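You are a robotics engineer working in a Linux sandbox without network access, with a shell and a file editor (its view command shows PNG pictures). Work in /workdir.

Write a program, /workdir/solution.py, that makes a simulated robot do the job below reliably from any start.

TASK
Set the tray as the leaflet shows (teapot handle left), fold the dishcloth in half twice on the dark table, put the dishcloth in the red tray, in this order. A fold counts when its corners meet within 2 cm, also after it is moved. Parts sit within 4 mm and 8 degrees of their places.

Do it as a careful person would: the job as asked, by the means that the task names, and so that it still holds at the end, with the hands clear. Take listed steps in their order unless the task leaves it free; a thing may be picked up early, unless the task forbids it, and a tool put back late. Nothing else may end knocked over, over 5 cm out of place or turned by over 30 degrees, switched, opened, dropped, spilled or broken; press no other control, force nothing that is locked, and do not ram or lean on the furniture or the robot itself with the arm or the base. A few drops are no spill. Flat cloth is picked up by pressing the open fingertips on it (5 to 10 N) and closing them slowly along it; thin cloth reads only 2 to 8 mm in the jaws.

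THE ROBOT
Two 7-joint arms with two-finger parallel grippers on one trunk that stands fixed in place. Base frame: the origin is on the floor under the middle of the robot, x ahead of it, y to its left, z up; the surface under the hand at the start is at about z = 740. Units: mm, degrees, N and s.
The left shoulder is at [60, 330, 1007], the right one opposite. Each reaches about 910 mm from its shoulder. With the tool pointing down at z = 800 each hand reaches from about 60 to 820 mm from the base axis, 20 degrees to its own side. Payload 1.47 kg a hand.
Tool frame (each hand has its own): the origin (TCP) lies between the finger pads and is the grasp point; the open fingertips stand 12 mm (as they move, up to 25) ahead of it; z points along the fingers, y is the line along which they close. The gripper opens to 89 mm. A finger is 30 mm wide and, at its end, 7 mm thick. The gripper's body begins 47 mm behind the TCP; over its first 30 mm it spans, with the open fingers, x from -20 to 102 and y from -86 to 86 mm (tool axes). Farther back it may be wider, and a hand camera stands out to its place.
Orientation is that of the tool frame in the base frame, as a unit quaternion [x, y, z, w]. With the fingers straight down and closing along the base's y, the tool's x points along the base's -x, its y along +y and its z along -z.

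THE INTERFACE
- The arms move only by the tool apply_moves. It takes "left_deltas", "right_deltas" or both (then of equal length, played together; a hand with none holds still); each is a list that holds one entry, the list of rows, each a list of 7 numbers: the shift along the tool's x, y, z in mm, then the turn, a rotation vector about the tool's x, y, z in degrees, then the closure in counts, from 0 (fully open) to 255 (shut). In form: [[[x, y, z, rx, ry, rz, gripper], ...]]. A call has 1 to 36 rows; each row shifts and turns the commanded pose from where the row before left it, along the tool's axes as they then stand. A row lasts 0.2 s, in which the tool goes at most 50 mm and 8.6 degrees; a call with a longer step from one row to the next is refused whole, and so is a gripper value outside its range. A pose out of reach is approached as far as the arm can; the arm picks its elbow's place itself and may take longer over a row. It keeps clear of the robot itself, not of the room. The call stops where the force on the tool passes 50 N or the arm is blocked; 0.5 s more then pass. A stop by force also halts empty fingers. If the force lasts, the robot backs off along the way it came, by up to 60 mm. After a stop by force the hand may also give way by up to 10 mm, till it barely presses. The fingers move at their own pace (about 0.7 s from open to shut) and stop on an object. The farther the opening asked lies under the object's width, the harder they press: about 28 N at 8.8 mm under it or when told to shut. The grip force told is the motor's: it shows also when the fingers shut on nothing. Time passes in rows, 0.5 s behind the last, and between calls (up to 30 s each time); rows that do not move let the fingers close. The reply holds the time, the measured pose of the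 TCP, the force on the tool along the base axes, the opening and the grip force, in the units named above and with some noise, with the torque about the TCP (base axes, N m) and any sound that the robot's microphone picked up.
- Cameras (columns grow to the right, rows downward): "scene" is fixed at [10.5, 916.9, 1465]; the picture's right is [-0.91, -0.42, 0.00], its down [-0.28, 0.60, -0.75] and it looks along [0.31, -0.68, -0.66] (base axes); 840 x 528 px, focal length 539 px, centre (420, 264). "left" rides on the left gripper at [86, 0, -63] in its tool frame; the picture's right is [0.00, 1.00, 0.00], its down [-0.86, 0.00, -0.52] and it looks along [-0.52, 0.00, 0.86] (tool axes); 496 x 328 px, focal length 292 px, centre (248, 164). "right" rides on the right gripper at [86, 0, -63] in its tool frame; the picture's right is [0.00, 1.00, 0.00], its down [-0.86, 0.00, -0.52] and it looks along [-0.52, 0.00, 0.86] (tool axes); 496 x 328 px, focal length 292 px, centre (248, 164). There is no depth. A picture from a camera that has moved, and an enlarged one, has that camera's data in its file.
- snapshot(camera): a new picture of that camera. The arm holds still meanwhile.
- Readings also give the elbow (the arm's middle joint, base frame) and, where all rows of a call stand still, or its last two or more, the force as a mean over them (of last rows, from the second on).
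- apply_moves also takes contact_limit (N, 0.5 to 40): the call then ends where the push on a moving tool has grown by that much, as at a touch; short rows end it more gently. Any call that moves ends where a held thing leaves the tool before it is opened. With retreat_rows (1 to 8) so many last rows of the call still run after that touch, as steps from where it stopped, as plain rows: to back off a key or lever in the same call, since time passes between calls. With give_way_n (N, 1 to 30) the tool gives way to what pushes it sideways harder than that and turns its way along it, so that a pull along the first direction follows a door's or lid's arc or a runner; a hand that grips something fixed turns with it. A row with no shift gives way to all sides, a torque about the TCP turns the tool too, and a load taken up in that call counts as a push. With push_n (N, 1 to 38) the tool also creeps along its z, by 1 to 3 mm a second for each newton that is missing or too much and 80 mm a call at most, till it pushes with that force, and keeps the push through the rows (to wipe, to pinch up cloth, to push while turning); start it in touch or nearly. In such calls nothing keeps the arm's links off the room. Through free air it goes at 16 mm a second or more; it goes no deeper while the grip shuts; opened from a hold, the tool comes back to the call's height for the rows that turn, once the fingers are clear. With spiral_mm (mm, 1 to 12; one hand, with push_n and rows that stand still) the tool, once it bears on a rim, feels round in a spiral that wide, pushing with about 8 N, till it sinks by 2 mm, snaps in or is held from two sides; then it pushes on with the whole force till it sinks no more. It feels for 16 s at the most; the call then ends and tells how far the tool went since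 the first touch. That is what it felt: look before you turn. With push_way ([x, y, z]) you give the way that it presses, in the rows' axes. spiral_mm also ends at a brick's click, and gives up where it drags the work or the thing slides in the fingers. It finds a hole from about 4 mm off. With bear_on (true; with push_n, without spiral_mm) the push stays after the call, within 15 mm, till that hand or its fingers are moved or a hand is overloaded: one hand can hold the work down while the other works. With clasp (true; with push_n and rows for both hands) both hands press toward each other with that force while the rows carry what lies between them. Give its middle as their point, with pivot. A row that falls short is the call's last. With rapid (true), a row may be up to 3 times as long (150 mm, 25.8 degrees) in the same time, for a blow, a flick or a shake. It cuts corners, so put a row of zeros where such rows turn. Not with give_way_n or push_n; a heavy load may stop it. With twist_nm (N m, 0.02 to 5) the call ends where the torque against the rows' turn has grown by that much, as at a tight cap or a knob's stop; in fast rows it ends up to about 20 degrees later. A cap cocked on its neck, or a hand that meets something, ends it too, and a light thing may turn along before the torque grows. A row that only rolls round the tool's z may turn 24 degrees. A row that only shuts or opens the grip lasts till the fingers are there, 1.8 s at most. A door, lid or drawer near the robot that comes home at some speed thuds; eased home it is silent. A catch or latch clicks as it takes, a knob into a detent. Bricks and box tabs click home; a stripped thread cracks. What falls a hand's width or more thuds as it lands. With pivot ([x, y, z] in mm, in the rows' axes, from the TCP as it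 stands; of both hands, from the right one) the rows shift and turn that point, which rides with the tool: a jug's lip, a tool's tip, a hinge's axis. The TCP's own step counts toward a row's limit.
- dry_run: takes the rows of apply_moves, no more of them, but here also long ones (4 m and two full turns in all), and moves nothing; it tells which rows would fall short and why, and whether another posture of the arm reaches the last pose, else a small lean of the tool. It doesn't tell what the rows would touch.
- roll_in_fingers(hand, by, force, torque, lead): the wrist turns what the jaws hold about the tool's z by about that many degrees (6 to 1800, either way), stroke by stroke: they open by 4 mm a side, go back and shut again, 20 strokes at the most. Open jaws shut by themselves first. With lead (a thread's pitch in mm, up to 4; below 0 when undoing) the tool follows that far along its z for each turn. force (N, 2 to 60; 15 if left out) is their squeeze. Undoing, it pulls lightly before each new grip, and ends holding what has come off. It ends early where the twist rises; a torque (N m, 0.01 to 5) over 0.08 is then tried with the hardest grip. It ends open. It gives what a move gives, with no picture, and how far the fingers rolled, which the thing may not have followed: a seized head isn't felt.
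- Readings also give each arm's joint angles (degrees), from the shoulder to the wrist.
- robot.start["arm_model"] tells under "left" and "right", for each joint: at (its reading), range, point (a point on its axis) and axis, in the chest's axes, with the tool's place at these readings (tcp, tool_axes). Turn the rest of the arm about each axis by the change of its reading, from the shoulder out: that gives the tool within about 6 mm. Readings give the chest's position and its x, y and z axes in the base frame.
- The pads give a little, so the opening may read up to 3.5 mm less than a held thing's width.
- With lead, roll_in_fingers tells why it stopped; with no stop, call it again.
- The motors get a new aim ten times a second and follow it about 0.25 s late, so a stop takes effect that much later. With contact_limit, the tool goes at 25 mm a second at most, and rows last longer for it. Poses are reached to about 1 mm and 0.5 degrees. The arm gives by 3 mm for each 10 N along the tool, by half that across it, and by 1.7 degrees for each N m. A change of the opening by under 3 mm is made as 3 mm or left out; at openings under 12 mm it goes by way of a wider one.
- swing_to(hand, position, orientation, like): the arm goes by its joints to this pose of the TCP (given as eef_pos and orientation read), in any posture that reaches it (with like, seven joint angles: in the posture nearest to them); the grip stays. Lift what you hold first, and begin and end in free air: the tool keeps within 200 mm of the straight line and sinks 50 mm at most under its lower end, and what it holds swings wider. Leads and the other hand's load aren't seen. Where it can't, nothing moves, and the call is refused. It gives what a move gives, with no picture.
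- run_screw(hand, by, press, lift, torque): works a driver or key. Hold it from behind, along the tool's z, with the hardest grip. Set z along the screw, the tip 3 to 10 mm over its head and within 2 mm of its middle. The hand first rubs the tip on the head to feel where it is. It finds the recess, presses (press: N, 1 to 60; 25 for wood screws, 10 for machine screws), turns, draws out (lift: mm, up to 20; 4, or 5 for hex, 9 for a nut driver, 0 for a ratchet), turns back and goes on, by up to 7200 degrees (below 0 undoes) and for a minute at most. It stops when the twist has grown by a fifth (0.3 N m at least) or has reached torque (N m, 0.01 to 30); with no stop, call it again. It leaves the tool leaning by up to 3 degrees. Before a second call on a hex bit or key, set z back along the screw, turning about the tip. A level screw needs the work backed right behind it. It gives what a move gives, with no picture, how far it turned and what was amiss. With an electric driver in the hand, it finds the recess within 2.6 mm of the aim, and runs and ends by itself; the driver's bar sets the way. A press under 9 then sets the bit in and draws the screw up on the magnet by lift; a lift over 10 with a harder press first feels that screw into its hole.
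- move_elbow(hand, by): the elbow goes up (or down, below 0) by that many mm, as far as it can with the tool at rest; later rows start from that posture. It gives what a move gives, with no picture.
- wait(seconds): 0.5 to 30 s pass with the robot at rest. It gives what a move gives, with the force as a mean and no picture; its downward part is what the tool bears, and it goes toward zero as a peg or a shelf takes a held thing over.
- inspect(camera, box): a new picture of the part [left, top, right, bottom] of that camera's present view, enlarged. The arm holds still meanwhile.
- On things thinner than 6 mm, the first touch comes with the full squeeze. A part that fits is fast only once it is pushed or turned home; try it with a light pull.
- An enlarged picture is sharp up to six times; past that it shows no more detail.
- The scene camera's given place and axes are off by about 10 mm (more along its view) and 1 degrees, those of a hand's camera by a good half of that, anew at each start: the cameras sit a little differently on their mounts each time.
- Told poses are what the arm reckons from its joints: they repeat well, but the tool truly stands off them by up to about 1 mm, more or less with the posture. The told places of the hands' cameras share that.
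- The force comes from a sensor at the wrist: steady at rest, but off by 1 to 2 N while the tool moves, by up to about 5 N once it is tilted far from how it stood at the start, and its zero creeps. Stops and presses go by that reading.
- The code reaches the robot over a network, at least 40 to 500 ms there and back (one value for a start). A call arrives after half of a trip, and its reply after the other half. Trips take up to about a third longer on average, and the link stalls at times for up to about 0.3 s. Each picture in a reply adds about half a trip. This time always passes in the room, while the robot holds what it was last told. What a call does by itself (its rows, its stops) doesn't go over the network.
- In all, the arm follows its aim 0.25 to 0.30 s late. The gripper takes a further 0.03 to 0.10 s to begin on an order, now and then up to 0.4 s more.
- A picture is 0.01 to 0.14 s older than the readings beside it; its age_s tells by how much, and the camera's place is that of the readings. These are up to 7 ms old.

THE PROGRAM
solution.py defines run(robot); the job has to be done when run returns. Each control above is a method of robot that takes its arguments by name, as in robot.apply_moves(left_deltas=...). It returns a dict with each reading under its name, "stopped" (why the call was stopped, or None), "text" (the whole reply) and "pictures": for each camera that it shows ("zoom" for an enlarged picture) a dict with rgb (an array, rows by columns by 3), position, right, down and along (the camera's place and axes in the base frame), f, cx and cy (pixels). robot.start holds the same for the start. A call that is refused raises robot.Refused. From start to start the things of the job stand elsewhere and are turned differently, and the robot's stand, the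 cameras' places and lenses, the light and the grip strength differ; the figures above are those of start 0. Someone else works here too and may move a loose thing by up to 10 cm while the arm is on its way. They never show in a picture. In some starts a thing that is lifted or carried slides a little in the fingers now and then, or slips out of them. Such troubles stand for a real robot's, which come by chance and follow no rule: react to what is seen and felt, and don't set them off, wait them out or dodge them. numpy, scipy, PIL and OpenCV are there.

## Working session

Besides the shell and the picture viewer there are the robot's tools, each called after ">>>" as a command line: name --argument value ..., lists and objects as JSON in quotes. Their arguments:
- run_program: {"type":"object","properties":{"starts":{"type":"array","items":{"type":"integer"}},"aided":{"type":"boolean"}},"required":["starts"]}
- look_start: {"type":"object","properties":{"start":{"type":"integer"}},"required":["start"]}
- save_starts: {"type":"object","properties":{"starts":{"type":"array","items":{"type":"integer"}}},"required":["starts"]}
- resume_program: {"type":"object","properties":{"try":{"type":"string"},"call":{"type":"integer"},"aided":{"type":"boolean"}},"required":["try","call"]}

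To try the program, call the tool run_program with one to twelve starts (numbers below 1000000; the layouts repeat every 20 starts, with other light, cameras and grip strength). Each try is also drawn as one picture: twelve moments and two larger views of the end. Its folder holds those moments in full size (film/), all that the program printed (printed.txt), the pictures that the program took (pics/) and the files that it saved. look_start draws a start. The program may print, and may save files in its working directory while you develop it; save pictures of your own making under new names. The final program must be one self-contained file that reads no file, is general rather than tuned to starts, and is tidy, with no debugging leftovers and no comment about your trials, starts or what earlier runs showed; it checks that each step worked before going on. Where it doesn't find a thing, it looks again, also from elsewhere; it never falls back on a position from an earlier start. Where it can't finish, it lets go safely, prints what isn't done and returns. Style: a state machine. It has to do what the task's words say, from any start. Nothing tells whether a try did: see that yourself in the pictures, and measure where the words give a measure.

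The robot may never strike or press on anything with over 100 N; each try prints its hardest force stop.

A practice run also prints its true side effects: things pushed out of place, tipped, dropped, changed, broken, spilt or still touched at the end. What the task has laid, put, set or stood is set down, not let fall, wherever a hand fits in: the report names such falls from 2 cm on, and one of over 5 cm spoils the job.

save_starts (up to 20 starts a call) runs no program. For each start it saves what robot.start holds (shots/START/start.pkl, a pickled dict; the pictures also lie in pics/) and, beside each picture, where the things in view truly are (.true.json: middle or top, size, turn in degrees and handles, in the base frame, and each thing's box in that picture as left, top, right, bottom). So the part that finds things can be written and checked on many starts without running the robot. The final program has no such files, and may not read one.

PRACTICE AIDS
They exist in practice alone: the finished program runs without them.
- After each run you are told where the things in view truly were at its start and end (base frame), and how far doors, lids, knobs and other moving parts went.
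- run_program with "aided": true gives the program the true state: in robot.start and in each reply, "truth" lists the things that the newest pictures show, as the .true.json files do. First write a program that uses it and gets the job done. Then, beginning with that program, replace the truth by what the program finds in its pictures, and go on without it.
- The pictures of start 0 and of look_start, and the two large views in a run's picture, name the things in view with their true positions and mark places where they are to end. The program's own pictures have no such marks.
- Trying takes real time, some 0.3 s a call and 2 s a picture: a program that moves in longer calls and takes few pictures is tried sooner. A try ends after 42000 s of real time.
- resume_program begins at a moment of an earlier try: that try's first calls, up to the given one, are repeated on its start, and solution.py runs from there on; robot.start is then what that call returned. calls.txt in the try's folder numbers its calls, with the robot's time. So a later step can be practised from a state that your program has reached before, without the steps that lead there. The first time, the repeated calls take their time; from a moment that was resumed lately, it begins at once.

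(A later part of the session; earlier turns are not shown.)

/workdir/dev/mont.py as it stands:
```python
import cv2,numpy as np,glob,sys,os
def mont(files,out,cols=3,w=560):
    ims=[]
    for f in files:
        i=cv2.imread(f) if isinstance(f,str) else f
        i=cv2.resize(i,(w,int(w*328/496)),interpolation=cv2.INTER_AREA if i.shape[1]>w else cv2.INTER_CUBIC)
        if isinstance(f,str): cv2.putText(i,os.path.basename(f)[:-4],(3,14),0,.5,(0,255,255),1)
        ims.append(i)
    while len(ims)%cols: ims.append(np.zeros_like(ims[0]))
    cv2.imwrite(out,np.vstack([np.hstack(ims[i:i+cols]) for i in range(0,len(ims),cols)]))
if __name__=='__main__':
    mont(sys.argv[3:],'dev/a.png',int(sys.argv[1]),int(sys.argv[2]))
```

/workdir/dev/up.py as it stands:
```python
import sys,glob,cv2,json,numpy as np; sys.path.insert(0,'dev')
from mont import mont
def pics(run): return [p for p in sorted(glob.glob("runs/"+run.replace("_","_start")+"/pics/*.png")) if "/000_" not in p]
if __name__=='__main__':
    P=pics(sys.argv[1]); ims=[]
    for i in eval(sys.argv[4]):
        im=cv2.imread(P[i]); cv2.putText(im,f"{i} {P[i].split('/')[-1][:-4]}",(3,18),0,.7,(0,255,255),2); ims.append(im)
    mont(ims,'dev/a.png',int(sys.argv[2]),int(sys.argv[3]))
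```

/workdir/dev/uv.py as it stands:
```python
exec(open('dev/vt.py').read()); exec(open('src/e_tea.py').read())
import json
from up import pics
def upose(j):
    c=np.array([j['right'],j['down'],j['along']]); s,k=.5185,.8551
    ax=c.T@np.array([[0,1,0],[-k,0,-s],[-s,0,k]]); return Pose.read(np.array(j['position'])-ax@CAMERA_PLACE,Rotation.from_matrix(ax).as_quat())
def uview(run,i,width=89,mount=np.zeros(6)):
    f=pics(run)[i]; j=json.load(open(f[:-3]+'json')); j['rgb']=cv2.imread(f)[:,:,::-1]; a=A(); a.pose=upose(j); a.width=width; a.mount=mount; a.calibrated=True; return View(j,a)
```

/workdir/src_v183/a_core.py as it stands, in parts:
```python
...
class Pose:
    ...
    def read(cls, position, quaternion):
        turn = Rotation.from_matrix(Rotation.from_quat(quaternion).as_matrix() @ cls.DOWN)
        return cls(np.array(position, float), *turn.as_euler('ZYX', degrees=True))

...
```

View /workdir/dev/a.png

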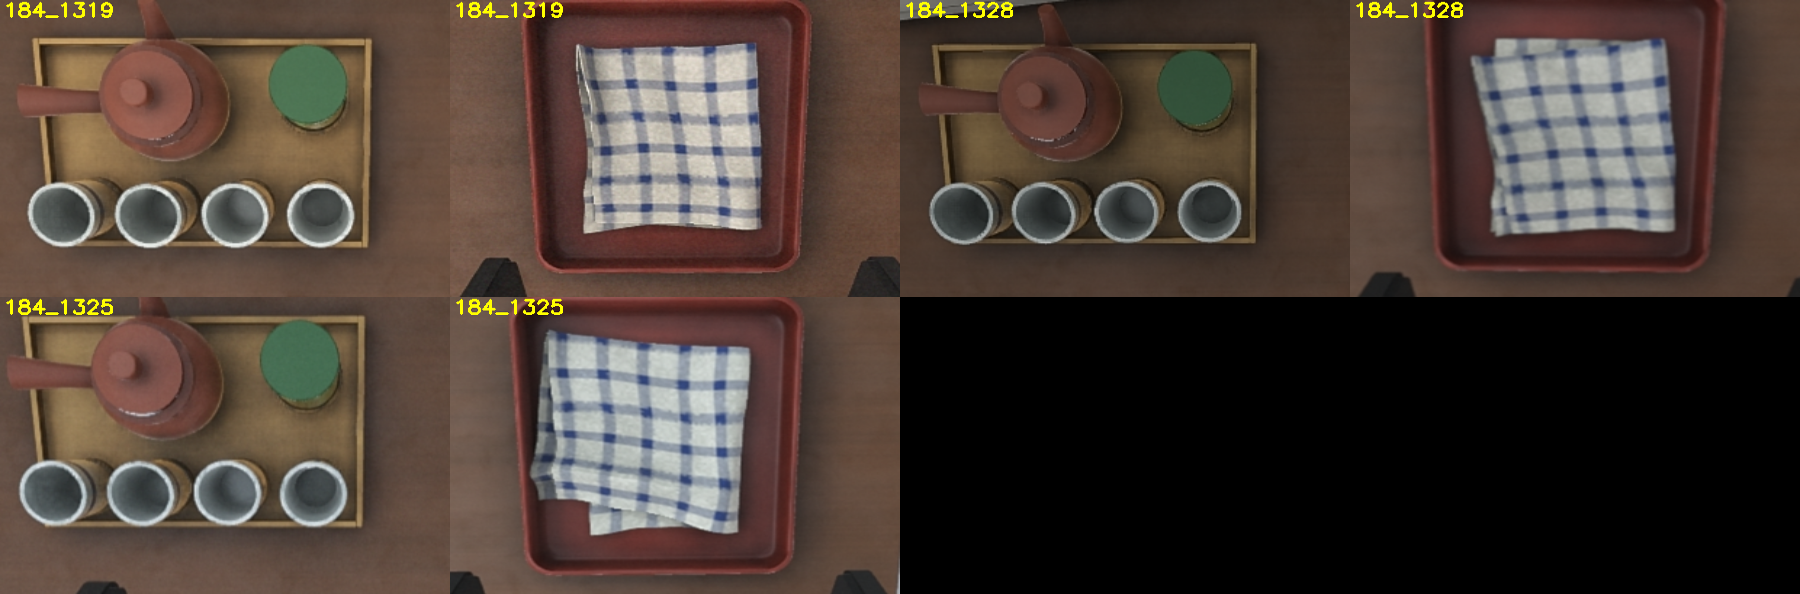

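```bash
cd /workdir && cat runs/184_start1325/printed.txt; ls runs/184_start1325; ls runs/184_start1325/pics/*.png | wc -l; cat src/f_fold.py
```

```text
take_stack: the fingers did not get all plies of the folded dishcloth
take_stack: the fingers did not get all plies of the folded dishcloth
take_stack: the fingers did not get all plies of the folded dishcloth
take_stack: the fingers did not get all plies of the folded dishcloth
take_stack: the fingers did not get all plies of the folded dishcloth
take_stack: the fingers did not get all plies of the folded dishcloth
Not done: the second fold's corners do not meet.
calls.txt
film
film.png
pics
printed.txt
solution.py
123


# ---------------------------------------------------------------- folding the cloth

class ClothFolding:
    """The states in which both hands fold the dishcloth and lay it in the red tray. Each returns the next.

    The first fold hangs the cloth from its middle line and draws it out double, its open edge toward the robot.
    The second turns the right half over the left, so that all four corners lie at the near left.
    """

    HEM = 46.5              # how much of the edge is gathered for the second fold
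    LANDING = 56.0          # how far beyond the fingers that edge comes to lie
    LEFT_REACH = (335, -312)    # the farthest spot at which the left hand can take an edge

    def __init__(self, rig, table, then):
        self.rig, self.left, self.right, self.table, self.then = rig, rig.left, rig.right, table, then
        self.sheet = self.flat = self.hands = None
        self.folds, self.pulls, self.in_tray = 0, 0, False
        self.settled = self.draws = self.thin_bites = 0

    def look_at(self, target, distance, yaw):
        return look_at(self.right, at(target, TABLE), distance, yaw, self.table.hulls())

    def measure(self, near, distance, height, yaws=(180, 120, 240)):
        """Looks at the cloth, from elsewhere if need be, till a view shows all of it."""
        for farther, yaw in enumerate(yaws):
            view = self.look_at(near, distance + 50 * farther, yaw)
            sheet = view and find_sheet(view, near, TABLE + height)
            if sheet and sheet.whole:
                self.sheet = sheet
                return sheet
            near = sheet.centre if sheet else near
        raise Trouble('the dishcloth was not seen whole')

    def travel(self, arm, goal, width):
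        travel(arm, goal, self.table.hulls(), width=width)

    def withdraw_left(self):
        pose = self.left.pose
        self.left.move(pose.raised_to(max(pose.p[2], TABLE + 120)).shifted([-15, 50, 0]),
                       Pose(np.array([max(pose.p[0], 360), max(pose.p[1] + 200, 180), TABLE + 220]), pose.yaw))

    def check_leaflet(self):
        """Sees where the leaflet stands by now, since both hands are to work beside it."""
        self.table.locate_leaflet(self.left)
        self.left.go_to_rest()
        return self.find_cloth

    def find_cloth(self):
        tray = self.table.tray.centre
        for spot in ((450, tray[1] - 350), (450, tray[1] - 550), (620, tray[1] - 350), (400, tray[1] - 200)):
            view = self.look_at(spot, 500, 120)
            self.sheet = view and find_sheet(view, spot)
            if self.sheet:
                return self.find_red_tray if self.right.calibrated else self.fit_camera
        raise Trouble('the dishcloth was not found')

    def fit_camera(self):
        """Looks at the pattern from three sides and from afar, which shows how the camera sits on the hand."""
        near = self.sheet.centre
        views = [self.look_at(near + X * ahead, distance, yaw)
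                 for ahead, distance, yaw in ((0, 440, 270), (20, 480, 180), (60, 440, 90))]
        calibrate_on_cloth(self.right, views, near)
        if not self.right.calibrated:
            raise Trouble("the dishcloth's pattern was not seen well")
        calibrate_on_cloth(self.right, views + [self.look_at(near + [20, -200, 0], 500, 180)], near)
        return self.find_red_tray

    def locate_red_tray(self):
        known, cloth = self.table.red_tray, self.sheet.centre
        for spot in (known.centre if known else cloth - Y * 270, cloth - Y * 330, cloth + [150, -270, 0]):
            view = self.look_at(spot, 430, 180)
            red = view and find_red_tray(view, spot)
            if red:
                self.table.red_tray = red
                return red
        raise Trouble('the red tray was not found')

    def find_red_tray(self):
        self.locate_red_tray()
        return self.assess

    def assess(self):
        """Tells from the cloth's size how far the folding has got."""
        sheet = self.measure(self.sheet.centre + X * 60, 440, 1.5, (90, 180, 270))
        if sheet.size.min() > 230 and (not self.flat or sheet.measures(self.flat.size, 35, 15)):
            if clearance(sheet.edge, self.table.leaflet.hull()) < 0 and self.pulls < 3:
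                return self.free_cloth
            self.flat, self.folds = self.flat or sheet, 0
            return self.take_middle
        if not self.flat:
            raise Trouble('the dishcloth does not lie open')
        if self.table.red_tray.holds(sheet.centre[None]):
            return self.check_in_tray
        return self.check_double if sheet.size[1] > 0.75 * self.flat.size[1] else self.check_stack

    def free_cloth(self):
        """Slides the cloth out from under the leaflet's foot, which the right hand keeps from coming along.

        The left hand pulls evenly with a finger on either side of the caught threads, lest the weave be skewed.
        """
        sheet, leaflet, away = self.sheet, self.table.leaflet, -self.sheet.x
        stop = Hold(leaflet.foot_near(sheet.centre) + away * 10, leaflet.turn + 180, 22)
        hold = Hold(sheet.ends(stop.p, away)[1] - away * 30 + sheet.y * 4, sheet.turn)
        drag = EdgeGrip(self.rig, {self.left: hold}, -sheet.y, 36, 0)
        self.pulls += 1
        self.right.go_to_rest()
        self.travel(self.left, drag.over(self.left, 60), drag.opening)
        self.travel(self.right, stop.pose(70, 0, away * 20), 0)
        self.right.must(stop.pose(4, 0, away * 20), stop.pose(4), pace=5, contact_limit=6)
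        drag.bear_down(outer_share=0.5)
        drag.move(lambda arm, hold: [arm.pose.shifted(away * 30)], pace=4, hold=1, push_n=drag.FORCE, bear_on=True)
        drag.rise(60)
        self.withdraw_left()
        self.right.move(stop.pose(70, 0, away * 30), pace=15)
        return self.assess

    def take_middle(self):
        """Pinches both ends of the middle line."""
        sheet = self.sheet
        right, left = sheet.ends(sheet.centre, sheet.y)
        right = sheet.middle(right + sheet.y * 22, sheet.x) - sheet.x
        left = sheet.middle(left - sheet.y * 22, sheet.x) - sheet.x / 2
        yaw = heading(left - right)
        self.hands = Hands(self.rig, {self.right: Hold(right, yaw), self.left: Hold(left, yaw)})
        for arm, hold in self.hands.holds.items():
            self.travel(arm, hold.pose(100, 46), 46)
        self.confirm_unmoved()
        self.hands.pinch(46)
        if not self.hands.have_cloth():
            raise Trouble('the fingers did not get hold of the dishcloth')
        return self.lay_double

    def confirm_unmoved(self):
        """Sees, from over the cloth, that its squares still are where they were measured, however it billows."""
        view = self.right.look()
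        for billow in (0, 6, 12):
            squares = blue_squares(Plan(view, self.sheet.centre + Z * billow, 220))
            if len(squares) and np.percentile(cdist(squares[:, :2], self.sheet.squares[:, :2]).min(1), 70) < 8:
                return
        raise Trouble('the dishcloth is not where it was')

    def lay_double(self):
        """Lifts the cloth till both halves hang, and draws them out on the table beside the red tray."""
        hands, red, length = self.hands, self.table.red_tray, self.sheet.size[0] / 2 - 27
        half = apart(*(hold.p for hold in hands.holds.values())) / 2
        x = min(red.centre[0] - 85, self.LEFT_REACH[0]) + 140
        y = max(red.hull()[:, 1].max() + 44, self.LEFT_REACH[1]) + self.sheet.size[1] / 2
        hands.holds = {self.right: Hold(at((x, y - half), TABLE), 90), self.left: Hold(at((x, y + half), TABLE), 90)}
        run = X * (1.15 * length + 25)
        hands.must(lambda arm, hold: [arm.pose.raised_to(hold.pose(length + 15).p[2]), hold.pose(length + 15, 0, -run)],
                   pace=25, hold=4)
        hands.must(lambda arm, hold: [hold.pose(length - 15, 0, X * 40 - run), hold.pose(10)], pace=18, hold=1)
        hands.move(lambda arm, hold: [Step(width=25), Step(rows=2), arm.pose.shifted([25, 0, 12]),
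                                      arm.pose.shifted([30, 0, 80])], pace=15)
        self.withdraw_left()
        self.sheet.centre = at((x - 70, y), TABLE)
        return self.check_double

    def check_double(self):
        """Halves that are out of line make the outline longer or wider than half the cloth."""
        sheet = self.measure(self.sheet.centre, 340, 3)
        self.folds = int(sheet.measures(self.flat.size / [2, 1], (8, 30), (15, 22)))
        if not self.folds:
            raise Trouble("the first fold's corners do not meet")
        return self.take_edge

    def take_edge(self):
        """Grips the right edge, the right hand by the crease and the left by the loose corners."""
        sheet, hem = self.sheet, self.HEM
        near, far = sheet.ends(sheet.centre - sheet.y * 105, sheet.x)
        holds = {self.right: Hold(sheet.ends(far - sheet.x * 25, sheet.y)[0] + sheet.y * hem, sheet.turn + 180, -14),
                 self.left: Hold(sheet.ends(near + sheet.x * 28, sheet.y)[0] + sheet.y * hem, sheet.turn)}
        self.hands = grip = EdgeGrip(self.rig, holds, -sheet.y, hem + 7, 2)
        self.travel(self.right, grip.over(self.right, 100), grip.opening)
        self.travel(self.left, grip.over(self.left, 110).shifted(Y * 150), grip.opening)
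        self.left.move(grip.over(self.left, 100))
        self.confirm_unmoved()
        grip.take()
        if grip.have_cloth() and self.left.width > 3.3:
            grip.must(lambda arm, hold: [hold.pose(25, 0, sheet.y * 15), hold.pose(48, 0, sheet.y * 45)],
                      pace=12, hold=2)
            spot = holds[self.left].p
            if cloth_share(self.left.look(), spot - sheet.y * 12, spot + sheet.y * 85) < 0.1:
                return self.turn_over
            grip.move(lambda arm, hold: [hold.pose(25, 0, sheet.y * 15)], pace=12)
        grip.give_back()
        raise Trouble('the fingers did not get both plies of the dishcloth')

    def turn_over(self):
        """Carries the edge over the left half, which slides a little meanwhile.

        The hands then creep on till they see that both ends of the crease have rolled to the middle of the cloth.
        """
        sheet, hands, x, y = self.sheet, self.hands, self.sheet.x, self.sheet.y
        half = apart(*sheet.ends(sheet.centre, y)) / 2
        hands.holds = {arm: hold._replace(p=sheet.ends(hold.p, y)[1] - y * (self.LANDING + 24) - x * 2)
                       for arm, hold in hands.holds.items()}
        corners = {self.left: sheet.corner(-1, 1), self.right: sheet.corner(1, 1)}
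        hands.must(lambda arm, hold: [hold.pose(48)], pace=12, hold=2)
        for _ in range(10):
            shorts, lacks = [], []
            for arm, outward, aim in ((self.left, -x, -1.2), (self.right, x, 6)):
                view = arm.look()
                slide = corner_slide(view, corners[arm], outward, y)
                if slide is not None:
                    corners[arm] = corners[arm] + slide
                    hands.shift(x * (slide @ x) * (arm is self.left))
                past = corner_slide(view, at(corners[arm] - y * half, TABLE + 8), outward, -y)
                shorts.append((corners[arm] - hands.holds[arm].p) @ y - self.LANDING)
                lacks.append(shorts[-1] - 5 if past is None else aim - past @ y)
            wanted = np.minimum(np.multiply(lacks, 1.4), lacks[0] + 0.3 * lacks[1])
            steps = np.clip(wanted, np.subtract(shorts, 28), np.add(shorts, 8)).clip(0, 9)
            for arm, step in zip(corners, steps):
                hands.holds[arm] = hands.holds[arm].moved(y * step)
            hands.must(lambda arm, hold: [hold.pose(48)], pace=8, hold=2)
            if max(steps) < 1.5:
                break
        hands.shift(y * 10)
        hands.must(lambda arm, hold: [hold.pose(15)], pace=8, hold=1)
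        return self.smooth

    def smooth(self):
        """Opens the jaws forward, brushes the gathered edge over with the trailing fingers and strokes it flat."""
        hands, x, y = self.hands, self.sheet.x, self.sheet.y
        corner = Hold(hands.holds[self.left].p + y * 20 + x * 10, self.sheet.turn + 90)
        hands.move(lambda arm, hold: [Step(hold.pose(15, w, y * (w - 4) / 2), w) for w in (14, 24, 35, 46)],
                   pace=12, hold=2)
        hands.move(lambda arm, hold: [hold.pose(11, 46, y * 21), hold.pose(11, 46, y * 36),
                                      Step(hold.pose(13, 24, y * 50), 24, 5)], pace=6, hold=1)
        hands.shift(-y * 30)
        hands.stroke_flat(y)
        self.right.move(self.right.pose.shifted([40, -220, 120]))
        self.left.move(Step(corner.pose(50, 44), 44))
        Hands(self.rig, {self.left: corner}).knead()
        self.withdraw_left()
        self.sheet.centre = self.sheet.centre + y * self.sheet.size[1] / 4
        return self.check_stack

    def top_corner(self):
        """The corner of the stack's top ply, known by its pattern."""
        flat, sheet = self.flat, self.sheet
        margin = flat.corner(1, -1) - flat.last_square(1, -1)
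        return sheet.last_square(-1, 1) - turned(margin, sheet.turn - flat.turn)

    def stagger(self):
        """The way from the top ply's corner to that of the whole stack, which the outline rounds off."""
        sheet = self.sheet
        return sheet.corner(-1, 1) - sheet.x * 2 + sheet.y * 3 - self.top_corner()

    def corner_gap(self):
        """About how far apart the corners lie: plies that are out of line show at the top corner or in the size."""
        excess = self.sheet.size - self.flat.size / 2 - [0, 2]
        return max(np.linalg.norm(self.stagger() + Z * 6), 2 * abs(excess).max())

    def top_is_short(self, by=16):
        """Whether the top ply ends short of the others. It seems very short where its last squares don't show."""
        return by < self.stagger() @ self.sheet.y < 38

    def check_stack(self):
        self.measure(self.sheet.centre, 330, 9)
        self.folds = 1 + (self.corner_gap() < 20)
        return self.draw_top if self.top_is_short(20 if self.draws else 16) and self.draws < 2 else self.take_stack

    def draw_top(self):
        """Draws the top ply toward the other corners."""
        sheet = self.sheet
        self.draws += 1
        across, along = self.stagger() @ sheet.x + 4, self.stagger() @ sheet.y - 8
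        self.knead(self.top_corner() + sheet.y * 3, sheet.x * np.clip(across, -8, 8) + sheet.y * min(along, 20))
        return self.check_in_tray if self.in_tray else self.check_stack

    def take_stack(self):
        """Takes the second crease by its faces. The jaws shut evenly on its loop, so that no ply is dragged."""
        sheet, arm = self.sheet, self.right
        self.locate_red_tray()
        beak = Beak(arm, at(sheet.ends(sheet.centre, sheet.y)[0], TABLE), sheet.turn)
        self.travel(arm, beak.step(-14, 80, 34).pose, 34)
        self.confirm_unmoved()
        beak.take(max(42 - 5 * self.thin_bites, 32))
        if arm.width < (2.7 if self.thin_bites < 3 else 2):
            beak.give_back()
            self.thin_bites += 1
            raise Trouble('the fingers did not get all plies of the folded dishcloth', self.check_stack)
        self.hands, self.thin_bites = beak, 0
        is_loose = self.corner_gap() > 17.5 and not self.top_is_short()
        return self.settle if is_loose and self.settled < 2 else self.lay_in_tray

    def settle(self):
        """Draws the stack a little way by its lifted crease: the plies fall into line, and the top one draws back."""
        beak = self.hands
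        self.right.must(beak.step(10, 58), beak.step(-5, 42, lean=30), pace=12, hold=1)
        beak.set_down(-20, 7)
        self.settled += 1
        self.knead(self.measure(self.sheet.centre - self.sheet.y * 30, 330, 9).corner(-1, 1))
        return self.check_stack

    def lay_in_tray(self):
        """Draws the stack over the tray's rim and sets its crease down by the far side."""
        red = self.table.red_tray
        beak = Beak(self.right, red.centre, red.turn)
        self.right.must(beak.step(190, 58), beak.step(95, 62), beak.step(20, 56), beak.step(-45, 42, lean=30),
                        pace=12, hold=1)
        beak.set_down(-60, 12)
        self.sheet.centre, self.draws = red.centre, 0
        return self.flatten

    def knead(self, corner, draw=None):
        """Ruffles the stack by this corner, across the bend that the grip has left in it, which lays it flat."""
        sheet, red = self.sheet, self.table.red_tray
        spot = corner + sheet.x * 38 - sheet.y * 28
        if red.holds(sheet.centre[None]):
            spot = red.centre + turned(np.clip(turned(spot - red.centre, -red.turn), -64, 64), red.turn)
        hold = Hold(spot, sheet.turn + 90)
        self.travel(self.right, hold.pose(50, 44), 44)
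        Hands(self.rig, {self.right: hold}).knead(draw)

    def flatten(self):
        self.locate_red_tray()
        self.knead(self.measure(self.sheet.centre, 330, 14).corner(-1, 1))
        return self.check_in_tray

    def check_in_tray(self):
        self.in_tray = self.locate_red_tray().holds(self.measure(self.sheet.centre, 330, 14).edge)
        self.folds = 1 + (self.corner_gap() < 20)
        return self.draw_top if self.in_tray and self.top_is_short(20) and self.draws < 2 else self.then

    def left_undone(self):
        steps = (("the first fold's corners do not meet", self.folds > 0),
                 ("the second fold's corners do not meet", self.folds > 1),
                 ('the dishcloth is not in the red tray', self.in_tray))
        return [lack for lack, done in steps if not done]

    def let_go(self):
        """Lowers cloth that is still held, opens the fingers and lifts both hands clear."""
        arms = self.left, self.right
        holding = [arm for arm in arms if arm.asked < 1 < arm.width]
        if holding:
            self.rig.move({arm: [arm.pose.raised_to(TABLE + 40)] for arm in holding}, pace=5, contact_limit=8)
            self.rig.move({arm: [Step(width=40)] for arm in holding}, hold=3)
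        self.rig.move({arm: [arm.pose.raised_to(max(arm.pose.p[2], TABLE + 140))] for arm in arms}, pace=20)
        if self.left.pose.p[1] < 170:
            self.withdraw_left()

    def recover(self):
        self.let_go()
        self.right.go_to_rest()
        return self.check_leaflet
```

```bash
cd /workdir && python3 - <<'E'
exec(open('dev/uv.py').read())
P=pics('184_1325')
for i,p in enumerate(P):
    if i>60: print(i,p.split('/')[-1],end='; ')
E
grep -n "class Beak" -A75 src/*.py | cut -d- -f3- | head -120
```

```text
61 226_left.png; 62 229_left.png; 63 231_left.png; 64 233_left.png; 65 236_left.png; 66 240_right.png; 67 242_right.png; 68 244_right.png; 69 246_right.png; 70 248_right.png; 71 251_right.png; 72 253_right.png; 73 256_right.png; 74 268_right.png; 75 273_right.png; 76 284_left.png; 77 286_left.png; 78 287_right.png; 79 289_left.png; 80 290_right.png; 81 292_left.png; 82 293_right.png; 83 295_left.png; 84 296_right.png; 85 298_left.png; 86 299_right.png; 87 319_right.png; 88 330_right.png; 89 332_right.png; 90 334_right.png; 91 341_right.png; 92 344_right.png; 93 346_right.png; 94 353_right.png; 95 355_right.png; 96 358_right.png; 97 365_right.png; 98 367_right.png; 99 369_right.png; 100 379_right.png; 101 386_right.png; 102 389_right.png; 103 391_right.png; 104 398_right.png; 105 400_right.png; 106 403_right.png; 107 410_right.png; 108 421_right.png; 109 423_right.png; 110 425_right.png; 111 432_right.png; 112 434_right.png; 113 437_right.png; 114 447_right.png; 115 449_right.png; 116 457_right.png; 117 459_right.png; 118 469_right.png; 119 472_right.png; src/d_cloth.py:174:class Beak(NamedTuple):
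    """A hand that leans away from a crease and takes it by its faces. Depths count from the spot into the cloth."""
    arm: Arm
    spot: np.ndarray
    turn: float

    def step(self, depth, height, width=0.0, lean=42.0):
        """The step that brings the lower fingertip to this depth and height."""
        gap = max(width, 4)
        pose = tips_at(self.spot + turned([0, depth, height], self.turn), gap, self.turn + 180, roll=-lean)
        return Step(pose.shifted(Z * 7 * np.sin(np.radians(lean)) - pose.axes[:, 1] * gap / 2), width)

    def take(self, lean):
        """Feels for the table before the crease, slides the lower finger under it while the jaws shut, and lifts it.

        With less lean the upper finger lands farther in, so the bite is deeper, but the top ply is dragged more.
        """
        arm, bite = self.arm, 10 / np.sin(np.radians(lean))
        arm.must(self.step(-14, 6, 34, lean), pace=15, hold=2)
        arm.move(self.step(-14, -6, 34, lean), pace=1, contact_limit=3)
        level = arm.pose.p[2] - self.step(-14, 0, 34, lean).pose.p[2] + 0.8
        arm.move(*[self.step(depth, level, width, lean) for depth, width in ((-14, 34), (5, bite), (5 + bite, 0))],
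                 pace=3, hold=3)
        arm.move(self.step(20, 20), pace=12, hold=2)

    def give_back(self):
        self.arm.move(self.step(20, 3), self.step(5, 3, 24), self.step(-14, 3, 34), self.step(-20, 80, 34),
                      pace=6, hold=1)

    def set_down(self, depth, height):
        arm = self.arm
        arm.move(self.step(depth, height + 10, lean=15), self.step(depth, height, lean=15), pace=5, contact_limit=8)
        opened = arm.pose.shifted(self.step(0, 0, 25, 15).pose.p - self.step(0, 0, 0, 15).pose.p)
        arm.move(Step(opened, 25, 3), self.step(depth - 13, height + 28, 25, 15),
                 self.step(depth - 20, height + 68, 25, 10), pace=6, hold=1)


class Hands:
    """One hand or both, each with its hold, moving as one."""

    def __init__(self, rig, holds):
        self.rig, self.holds = rig, holds

    def move(self, steps, **options):
        """Runs steps(arm, hold) on each arm."""
        return self.rig.move({arm: steps(arm, hold) for arm, hold in self.holds.items()}, **options)

    def must(self, steps, **options):
        self.rig.must({arm: steps(arm, hold) for arm, hold in self.holds.items()}, **options)

    def shift(self, by):
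        self.holds = {arm: hold.moved(by) for arm, hold in self.holds.items()}

    def press(self, force, rows):
        self.move(lambda arm, hold: [Step(rows=rows)], push_n=force, bear_on=True)

    def rise(self, by):
        self.move(lambda arm, hold: [arm.pose.shifted(Z * by)], pace=15, hold=1)

    def have_cloth(self):
        return all(1 < arm.width < 16 for arm in self.holds)

    def rub(self, widths, force):
        """Takes the jaws through these openings while the fingertips keep pressing on the cloth."""
        def steps(arm, _):
            return [Step(arm.pose.shifted(Z * (fingertip(max(w, 14)) - fingertip(arm.asked))), w) for w in widths]

        self.move(steps, hold=2, push_n=force, bear_on=True)

    def pinch(self, opening):
        """Gathers a single ply into a ridge under each hand, shuts on it and lifts it a little."""
        self.must(lambda arm, hold: [Step(hold.pose(40, opening), opening)], hold=2)
        self.must(lambda arm, hold: [hold.pose(4, opening)], pace=8, hold=1)
        self.press(7, 3)
        self.rub([*np.linspace(opening, 14, int((opening - 14) / 6) + 2)[1:], 0], 7)
        self.move(lambda arm, hold: [hold.pose(35)], pace=15, hold=1)
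```

```bash
cd /workdir && cat src/g_run.py; wc -l src/*; cat dev/mk.sh dev/rel.sh dev/ww.sh dev/cn.sh dev/ts.sh; cat dev/pars.py
```

```text
# ---------------------------------------------------------------- the job

PATIENCE = 6    # how many troubles in a row are met before the job is given up


def run(robot):
    """Runs the states one after the other. After a trouble the hands let go, look again and go on from there."""
    rig, table = Rig(robot), Table()
    cloth = ClothFolding(rig, table, then=None)
    tea = TraySetting(rig, table, then=cloth.check_leaflet)
    state, troubles = tea.find_tray, Counter()
    rig.rest()
    while state:
        job = state.__self__
        try:
            state = state()
        except (Trouble, robot.Refused, ValueError, IndexError) as trouble:
            print(f'{state.__name__}: {trouble}')
            stage = job, len(job.left_undone())
            troubles[stage] += 1
            if troubles[stage] > PATIENCE:
                with suppress(Trouble, robot.Refused):
                    job.let_go()
                break
            state = getattr(trouble, 'remedy', None) or job.recover
    rig.rest()
    undone = tea.left_undone() + cloth.left_undone()
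    print('Not done: ' + '; '.join(undone) + '.' if undone else 'Done.')
   363 src/a_core.py
   202 src/b_things.py
   290 src/c_sight.py
   350 src/d_cloth.py
   523 src/e_tea.py
   349 src/f_fold.py
    30 src/g_run.py
  2107 total
cd /workdir; cat src/[a-g]_*.py dev/devtools.py dev/pars.py dev/hook.py > solution.py; python3 -c "import solution"
cd /workdir; cat src/[a-g]_*.py > solution.py; python3 -c "import solution"
cd /workdir; (cat src/[a-g]_*.py dev/devtools.py dev/pars.py dev/hook.py dev/w0.py; printf "RD="; cat dev/rd4.txt; echo; [ -n "$2" ] && echo "RD={k:RD[k] for k in '$2'.split()}"; echo "def exp(rig):"; echo "    job=job_of(rig); L,R=rig.left,rig.right; $1") > solution.py; python3 -c "import solution"
grep snapshot /workdir/runs/$(echo $1 | sed s/_/_start/)/calls.txt | sed -n "$(($2+1))p"
for d in /workdir/runs/$1_start*; do printf -- "--- ${d##*start}"; cut -c1-700 $d/log.txt | tr -d ',' | sed 's/-0\.0 /0 /g; s/\.0\b//g' | awk '/^ /{printf "%s",$0;next}{printf "\n%s",$0}END{print ""}' | tr -s ' '; done
CLOTH_ONLY=False
PARS=[{}]
PATIENCE=6
```

```bash
cd /workdir && python3 dev/up.py 184_1325 4 440 "[87,88,91,94,97,100,101,104,107,108,111,114,115,116,117,119]"
```

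```text
(no output)
```

View /workdir/dev/a.png

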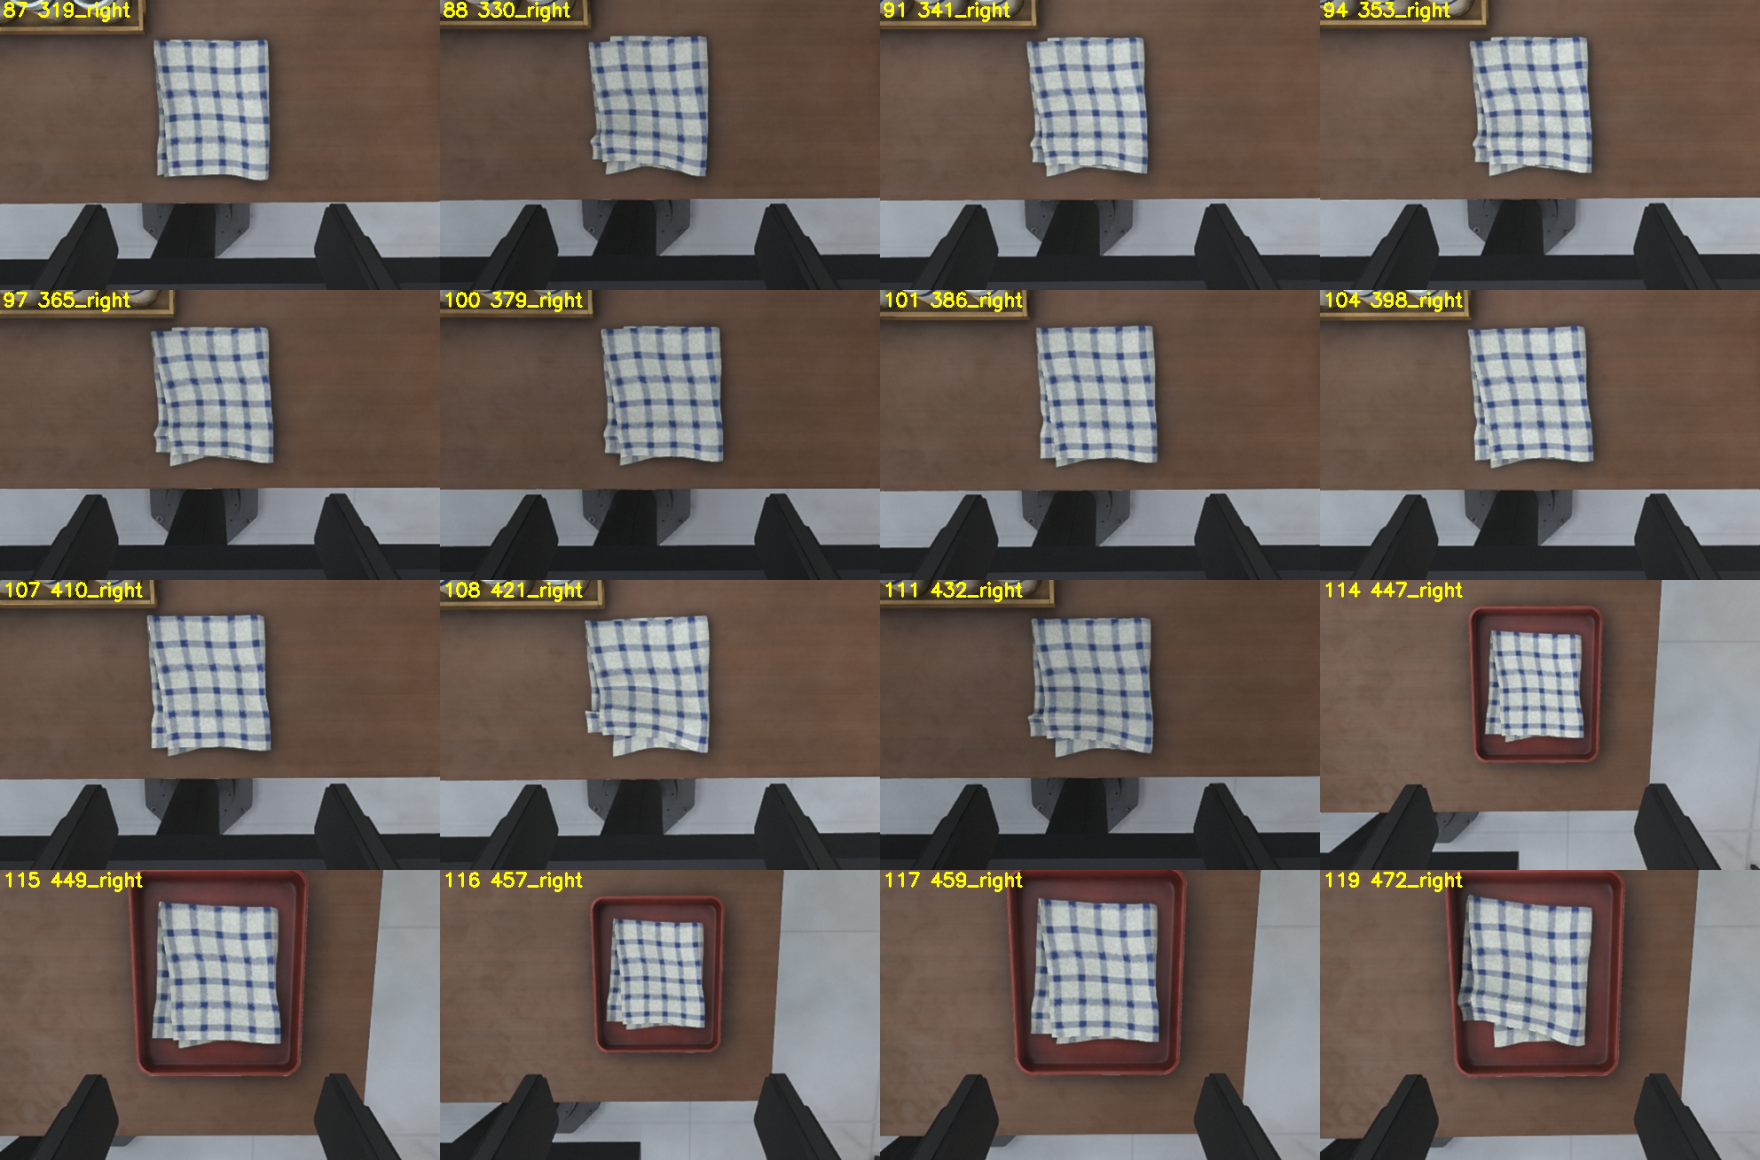

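```bash
cd /workdir && python3 - <<'E'
exec(open('dev/uv.py').read())
from mont import mont
P=pics('184_1325'); ims=[]
for i in (87,88,91,97,100,101,107,108,111,115,117,119):
    im=cv2.imread(P[i])[130:220,155:275]; im=cv2.resize(im,(480,360),interpolation=cv2.INTER_CUBIC); cv2.putText(im,str(i),(3,18),0,.7,(0,255,255),2); ims.append(im)
mont(ims,'dev/a.png',4,440)
E
sed -n 240,350p src/d_cloth.py; cat dev/uv.py; cat dev/v30.py
```

```text
        self.move(steps, hold=2, push_n=force, bear_on=True)

    def pinch(self, opening):
        """Gathers a single ply into a ridge under each hand, shuts on it and lifts it a little."""
        self.must(lambda arm, hold: [Step(hold.pose(40, opening), opening)], hold=2)
        self.must(lambda arm, hold: [hold.pose(4, opening)], pace=8, hold=1)
        self.press(7, 3)
        self.rub([*np.linspace(opening, 14, int((opening - 14) / 6) + 2)[1:], 0], 7)
        self.move(lambda arm, hold: [hold.pose(35)], pace=15, hold=1)

    def stroke_flat(self, toward, lean=5.7, force=5):
        """Pins the cloth with one finger of each hand while the other opens over it, rising as it goes."""
        def shut(hold, height):
            return Step(hold.pose(height, roll=lean * np.sign(way(hold.yaw + 90) @ toward)), 0)

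        def opened(arm, width):
            ahead = arm.pose.axes[:, 2] * (fingertip(0) - fingertip(width))
            return Step(arm.pose.shifted(ahead + (toward + Z * np.radians(lean)) * width / 2), width)

        self.move(lambda arm, hold: [arm.pose.shifted(Z * 37), shut(hold, 50)], pace=25, hold=1)
        self.move(lambda arm, hold: [shut(hold, 10)], pace=10, hold=1)
        self.press(force, 5)
        self.move(lambda arm, hold: [opened(arm, width) for width in np.linspace(14, 70, 9)],
                  hold=2, push_n=force, bear_on=True)
        self.move(lambda arm, hold: [arm.pose.shifted(Z * 14), Step(width=84), Step(width=74),
                                     arm.pose.shifted(Z * 50)], pace=12, hold=1)

    def knead(self, draw=None):
        """Ruffles the top ply and spreads it again, which takes out a curl. Between, it may draw the ply aside."""
        if not self.move(lambda arm, hold: [hold.pose(18, 44)], pace=5, contact_limit=6):
            if draw is None:
                self.press(4, 10)
                self.rub((36, 28, 20, 28, 36, 44), 4)
            else:
                self.press(6, 10)
                self.rub((36, 29, 21, 14, 0), 6)
                self.move(lambda arm, hold: [arm.pose.shifted(by) for by in (Z * 10, Z * 10 + draw, Z * 2 + draw)],
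                          pace=4, hold=1)
                self.press(4, 5)
                self.rub((14, 21, 29, 36, 44), 4)
        self.rise(60)


class EdgeGrip(Hands):
    """A grip on all plies of an edge, of which a plain pinch takes only the top one.

    One finger stays on the cloth at the hold. The other starts on the table beyond the edge, which lies toward out,
    and shoves the edge up into an arch between the jaws.
    """

    FORCE = 10.0

    def __init__(self, rig, holds, out, opening, plies):
        super().__init__(rig, holds)
        self.out, self.opening, self.plies = out, opening, plies
        self.drop = dict.fromkeys(holds, 0.85 * plies)      # how far the outer fingertip stands below the inner

    def roll(self, arm, width):
        side = np.sign(way(self.holds[arm].yaw + 90) @ self.out)
        return float(-side * np.degrees(self.drop[arm] / (max(width, 20) + 7)))

    def over(self, arm, height):
        return self.holds[arm].pose(height, self.opening, self.out * self.opening / 2, self.roll(arm, self.opening))

    def outer_share(self, arm, unloaded):
        """The share of the hand's push that its outer finger bears."""
        force, torque = np.array([arm.reading('force'), arm.reading('ft_torque')]) - unloaded
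        torque = torque * 1000 - np.cross(arm.pose.axes[:, 2] * fingertip(arm.width), force)
        return 0.5 + torque @ np.cross(self.out, Z) / max(force[2], 1) / (arm.width + 7)

    def bear_down(self, outer_share):
        """Presses the open fingers down, and rolls each hand till both its fingers bear."""
        self.must(lambda arm, hold: [Step(self.over(arm, 25), self.opening)], hold=2)
        self.must(lambda arm, hold: [self.over(arm, 2 * self.plies + 4)], pace=8, hold=3)
        unloaded = {arm: [arm.reading('force'), arm.reading('ft_torque')] for arm in self.holds}
        self.press(self.FORCE, 7)
        for _ in range(4):
            excess = {arm: self.outer_share(arm, unloaded[arm]) - outer_share for arm in self.holds}
            uneven = [arm for arm in self.holds if abs(excess[arm]) >= 0.13]
            if not uneven:
                break
            before = {arm: self.roll(arm, self.opening) for arm in self.holds}
            for arm in uneven:
                self.drop[arm] -= np.clip(2 * excess[arm], -0.8, 0.8)
            self.move(lambda arm, hold: [arm.pose.rolled(self.roll(arm, self.opening) - before[arm])],
                      hold=5, push_n=self.FORCE, bear_on=True)

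    def stroke(self, widths, force):
        """Takes the jaws through these openings while the inner fingers stay where they are."""
        def step(arm, width):
            first, last = max(arm.asked, 4), max(width, 4)
            pose = arm.pose.rolled(self.roll(arm, last) - self.roll(arm, first))
            return Step(pose.shifted(arm.pose.axes[:, 2] * (fingertip(first) - fingertip(last))
                                     + self.out * (last - first) / 2), width)

        self.move(lambda arm, hold: [step(arm, width) for width in widths], hold=2, push_n=force, bear_on=True)

    def take(self):
        self.bear_down(outer_share=0.3)
        last = 8 + 3 * self.plies
        self.stroke([*np.linspace(self.opening, last, int((self.opening - last) / 5) + 2)[1:], 0], self.FORCE)
        self.move(lambda arm, hold: [hold.pose(16 + 2 * self.plies)], pace=8, hold=2)

    def give_back(self):
        """Sets the edge down, lets the arch spring open and strokes it flat."""
        height = 2 * self.plies + 4
        self.move(lambda arm, hold: [hold.pose(height)] + [Step(hold.pose(height, w, self.out * (w - 4) / 2), w)
                                                           for w in np.linspace(20, self.opening, 4)], pace=8, hold=3)
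        self.shift(-self.out * 30)
        self.stroke_flat(self.out, lean=4)
exec(open('dev/vt.py').read()); exec(open('src/e_tea.py').read())
import json
from up import pics
def upose(j):
    c=np.array([j['right'],j['down'],j['along']]); s,k=.5185,.8551
    ax=c.T@np.array([[0,1,0],[-k,0,-s],[-s,0,k]]); return Pose.read(np.array(j['position'])-ax@CAMERA_PLACE,Rotation.from_matrix(ax).as_quat())
def uview(run,i,width=89,mount=np.zeros(6)):
    f=pics(run)[i]; j=json.load(open(f[:-3]+'json')); j['rgb']=cv2.imread(f)[:,:,::-1]; a=A(); a.pose=upose(j); a.width=width; a.mount=mount; a.calibrated=True; return View(j,a)
exec(open('dev/uv.py').read()); exec(open('src/f_fold.py').read())
from mont import mont
D=eval(open('dev/rd4.txt').read()); ims=[]
for r in sys.argv[1:]:
    d=D[r]; P=pics(r); job=ClothFolding.__new__(ClothFolding); job.flat=Sheet(*map(np.array,d['flat']),True); print(r,job.flat.size.round(),end=' ')
    for i,p in enumerate(P):
        if 'right' not in p: continue
        v=uview(r,i,89,np.array(d['mount'])); c,_=v.camera(); a=v.pose.axes@CAMERA_AIM; t=c+a*(TABLE-c[2])/a[2]
        if abs(np.linalg.norm(t-c)-330)<6:
            intray=apart(t,d['red'][0])<60
            s=job.sheet=find_sheet(v,t,TABLE+(14 if intray else 9))
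            print('|',i,'T'*int(intray),s.size.astype(int),np.round([job.stagger()@s.x,job.stagger()@s.y]).astype(int),int(job.corner_gap()),end=' ')
            pl=Plan(v,s.centre,115,0.7); im=np.ascontiguousarray(pl.rgb[::-1,::-1,::-1].astype(np.uint8)); cv2.putText(im,f'{r} {i}',(3,15),0,.5,(0,255,255),1); ims.append(im)
    print()
mont(ims,'dev/a.png',6,300)
```

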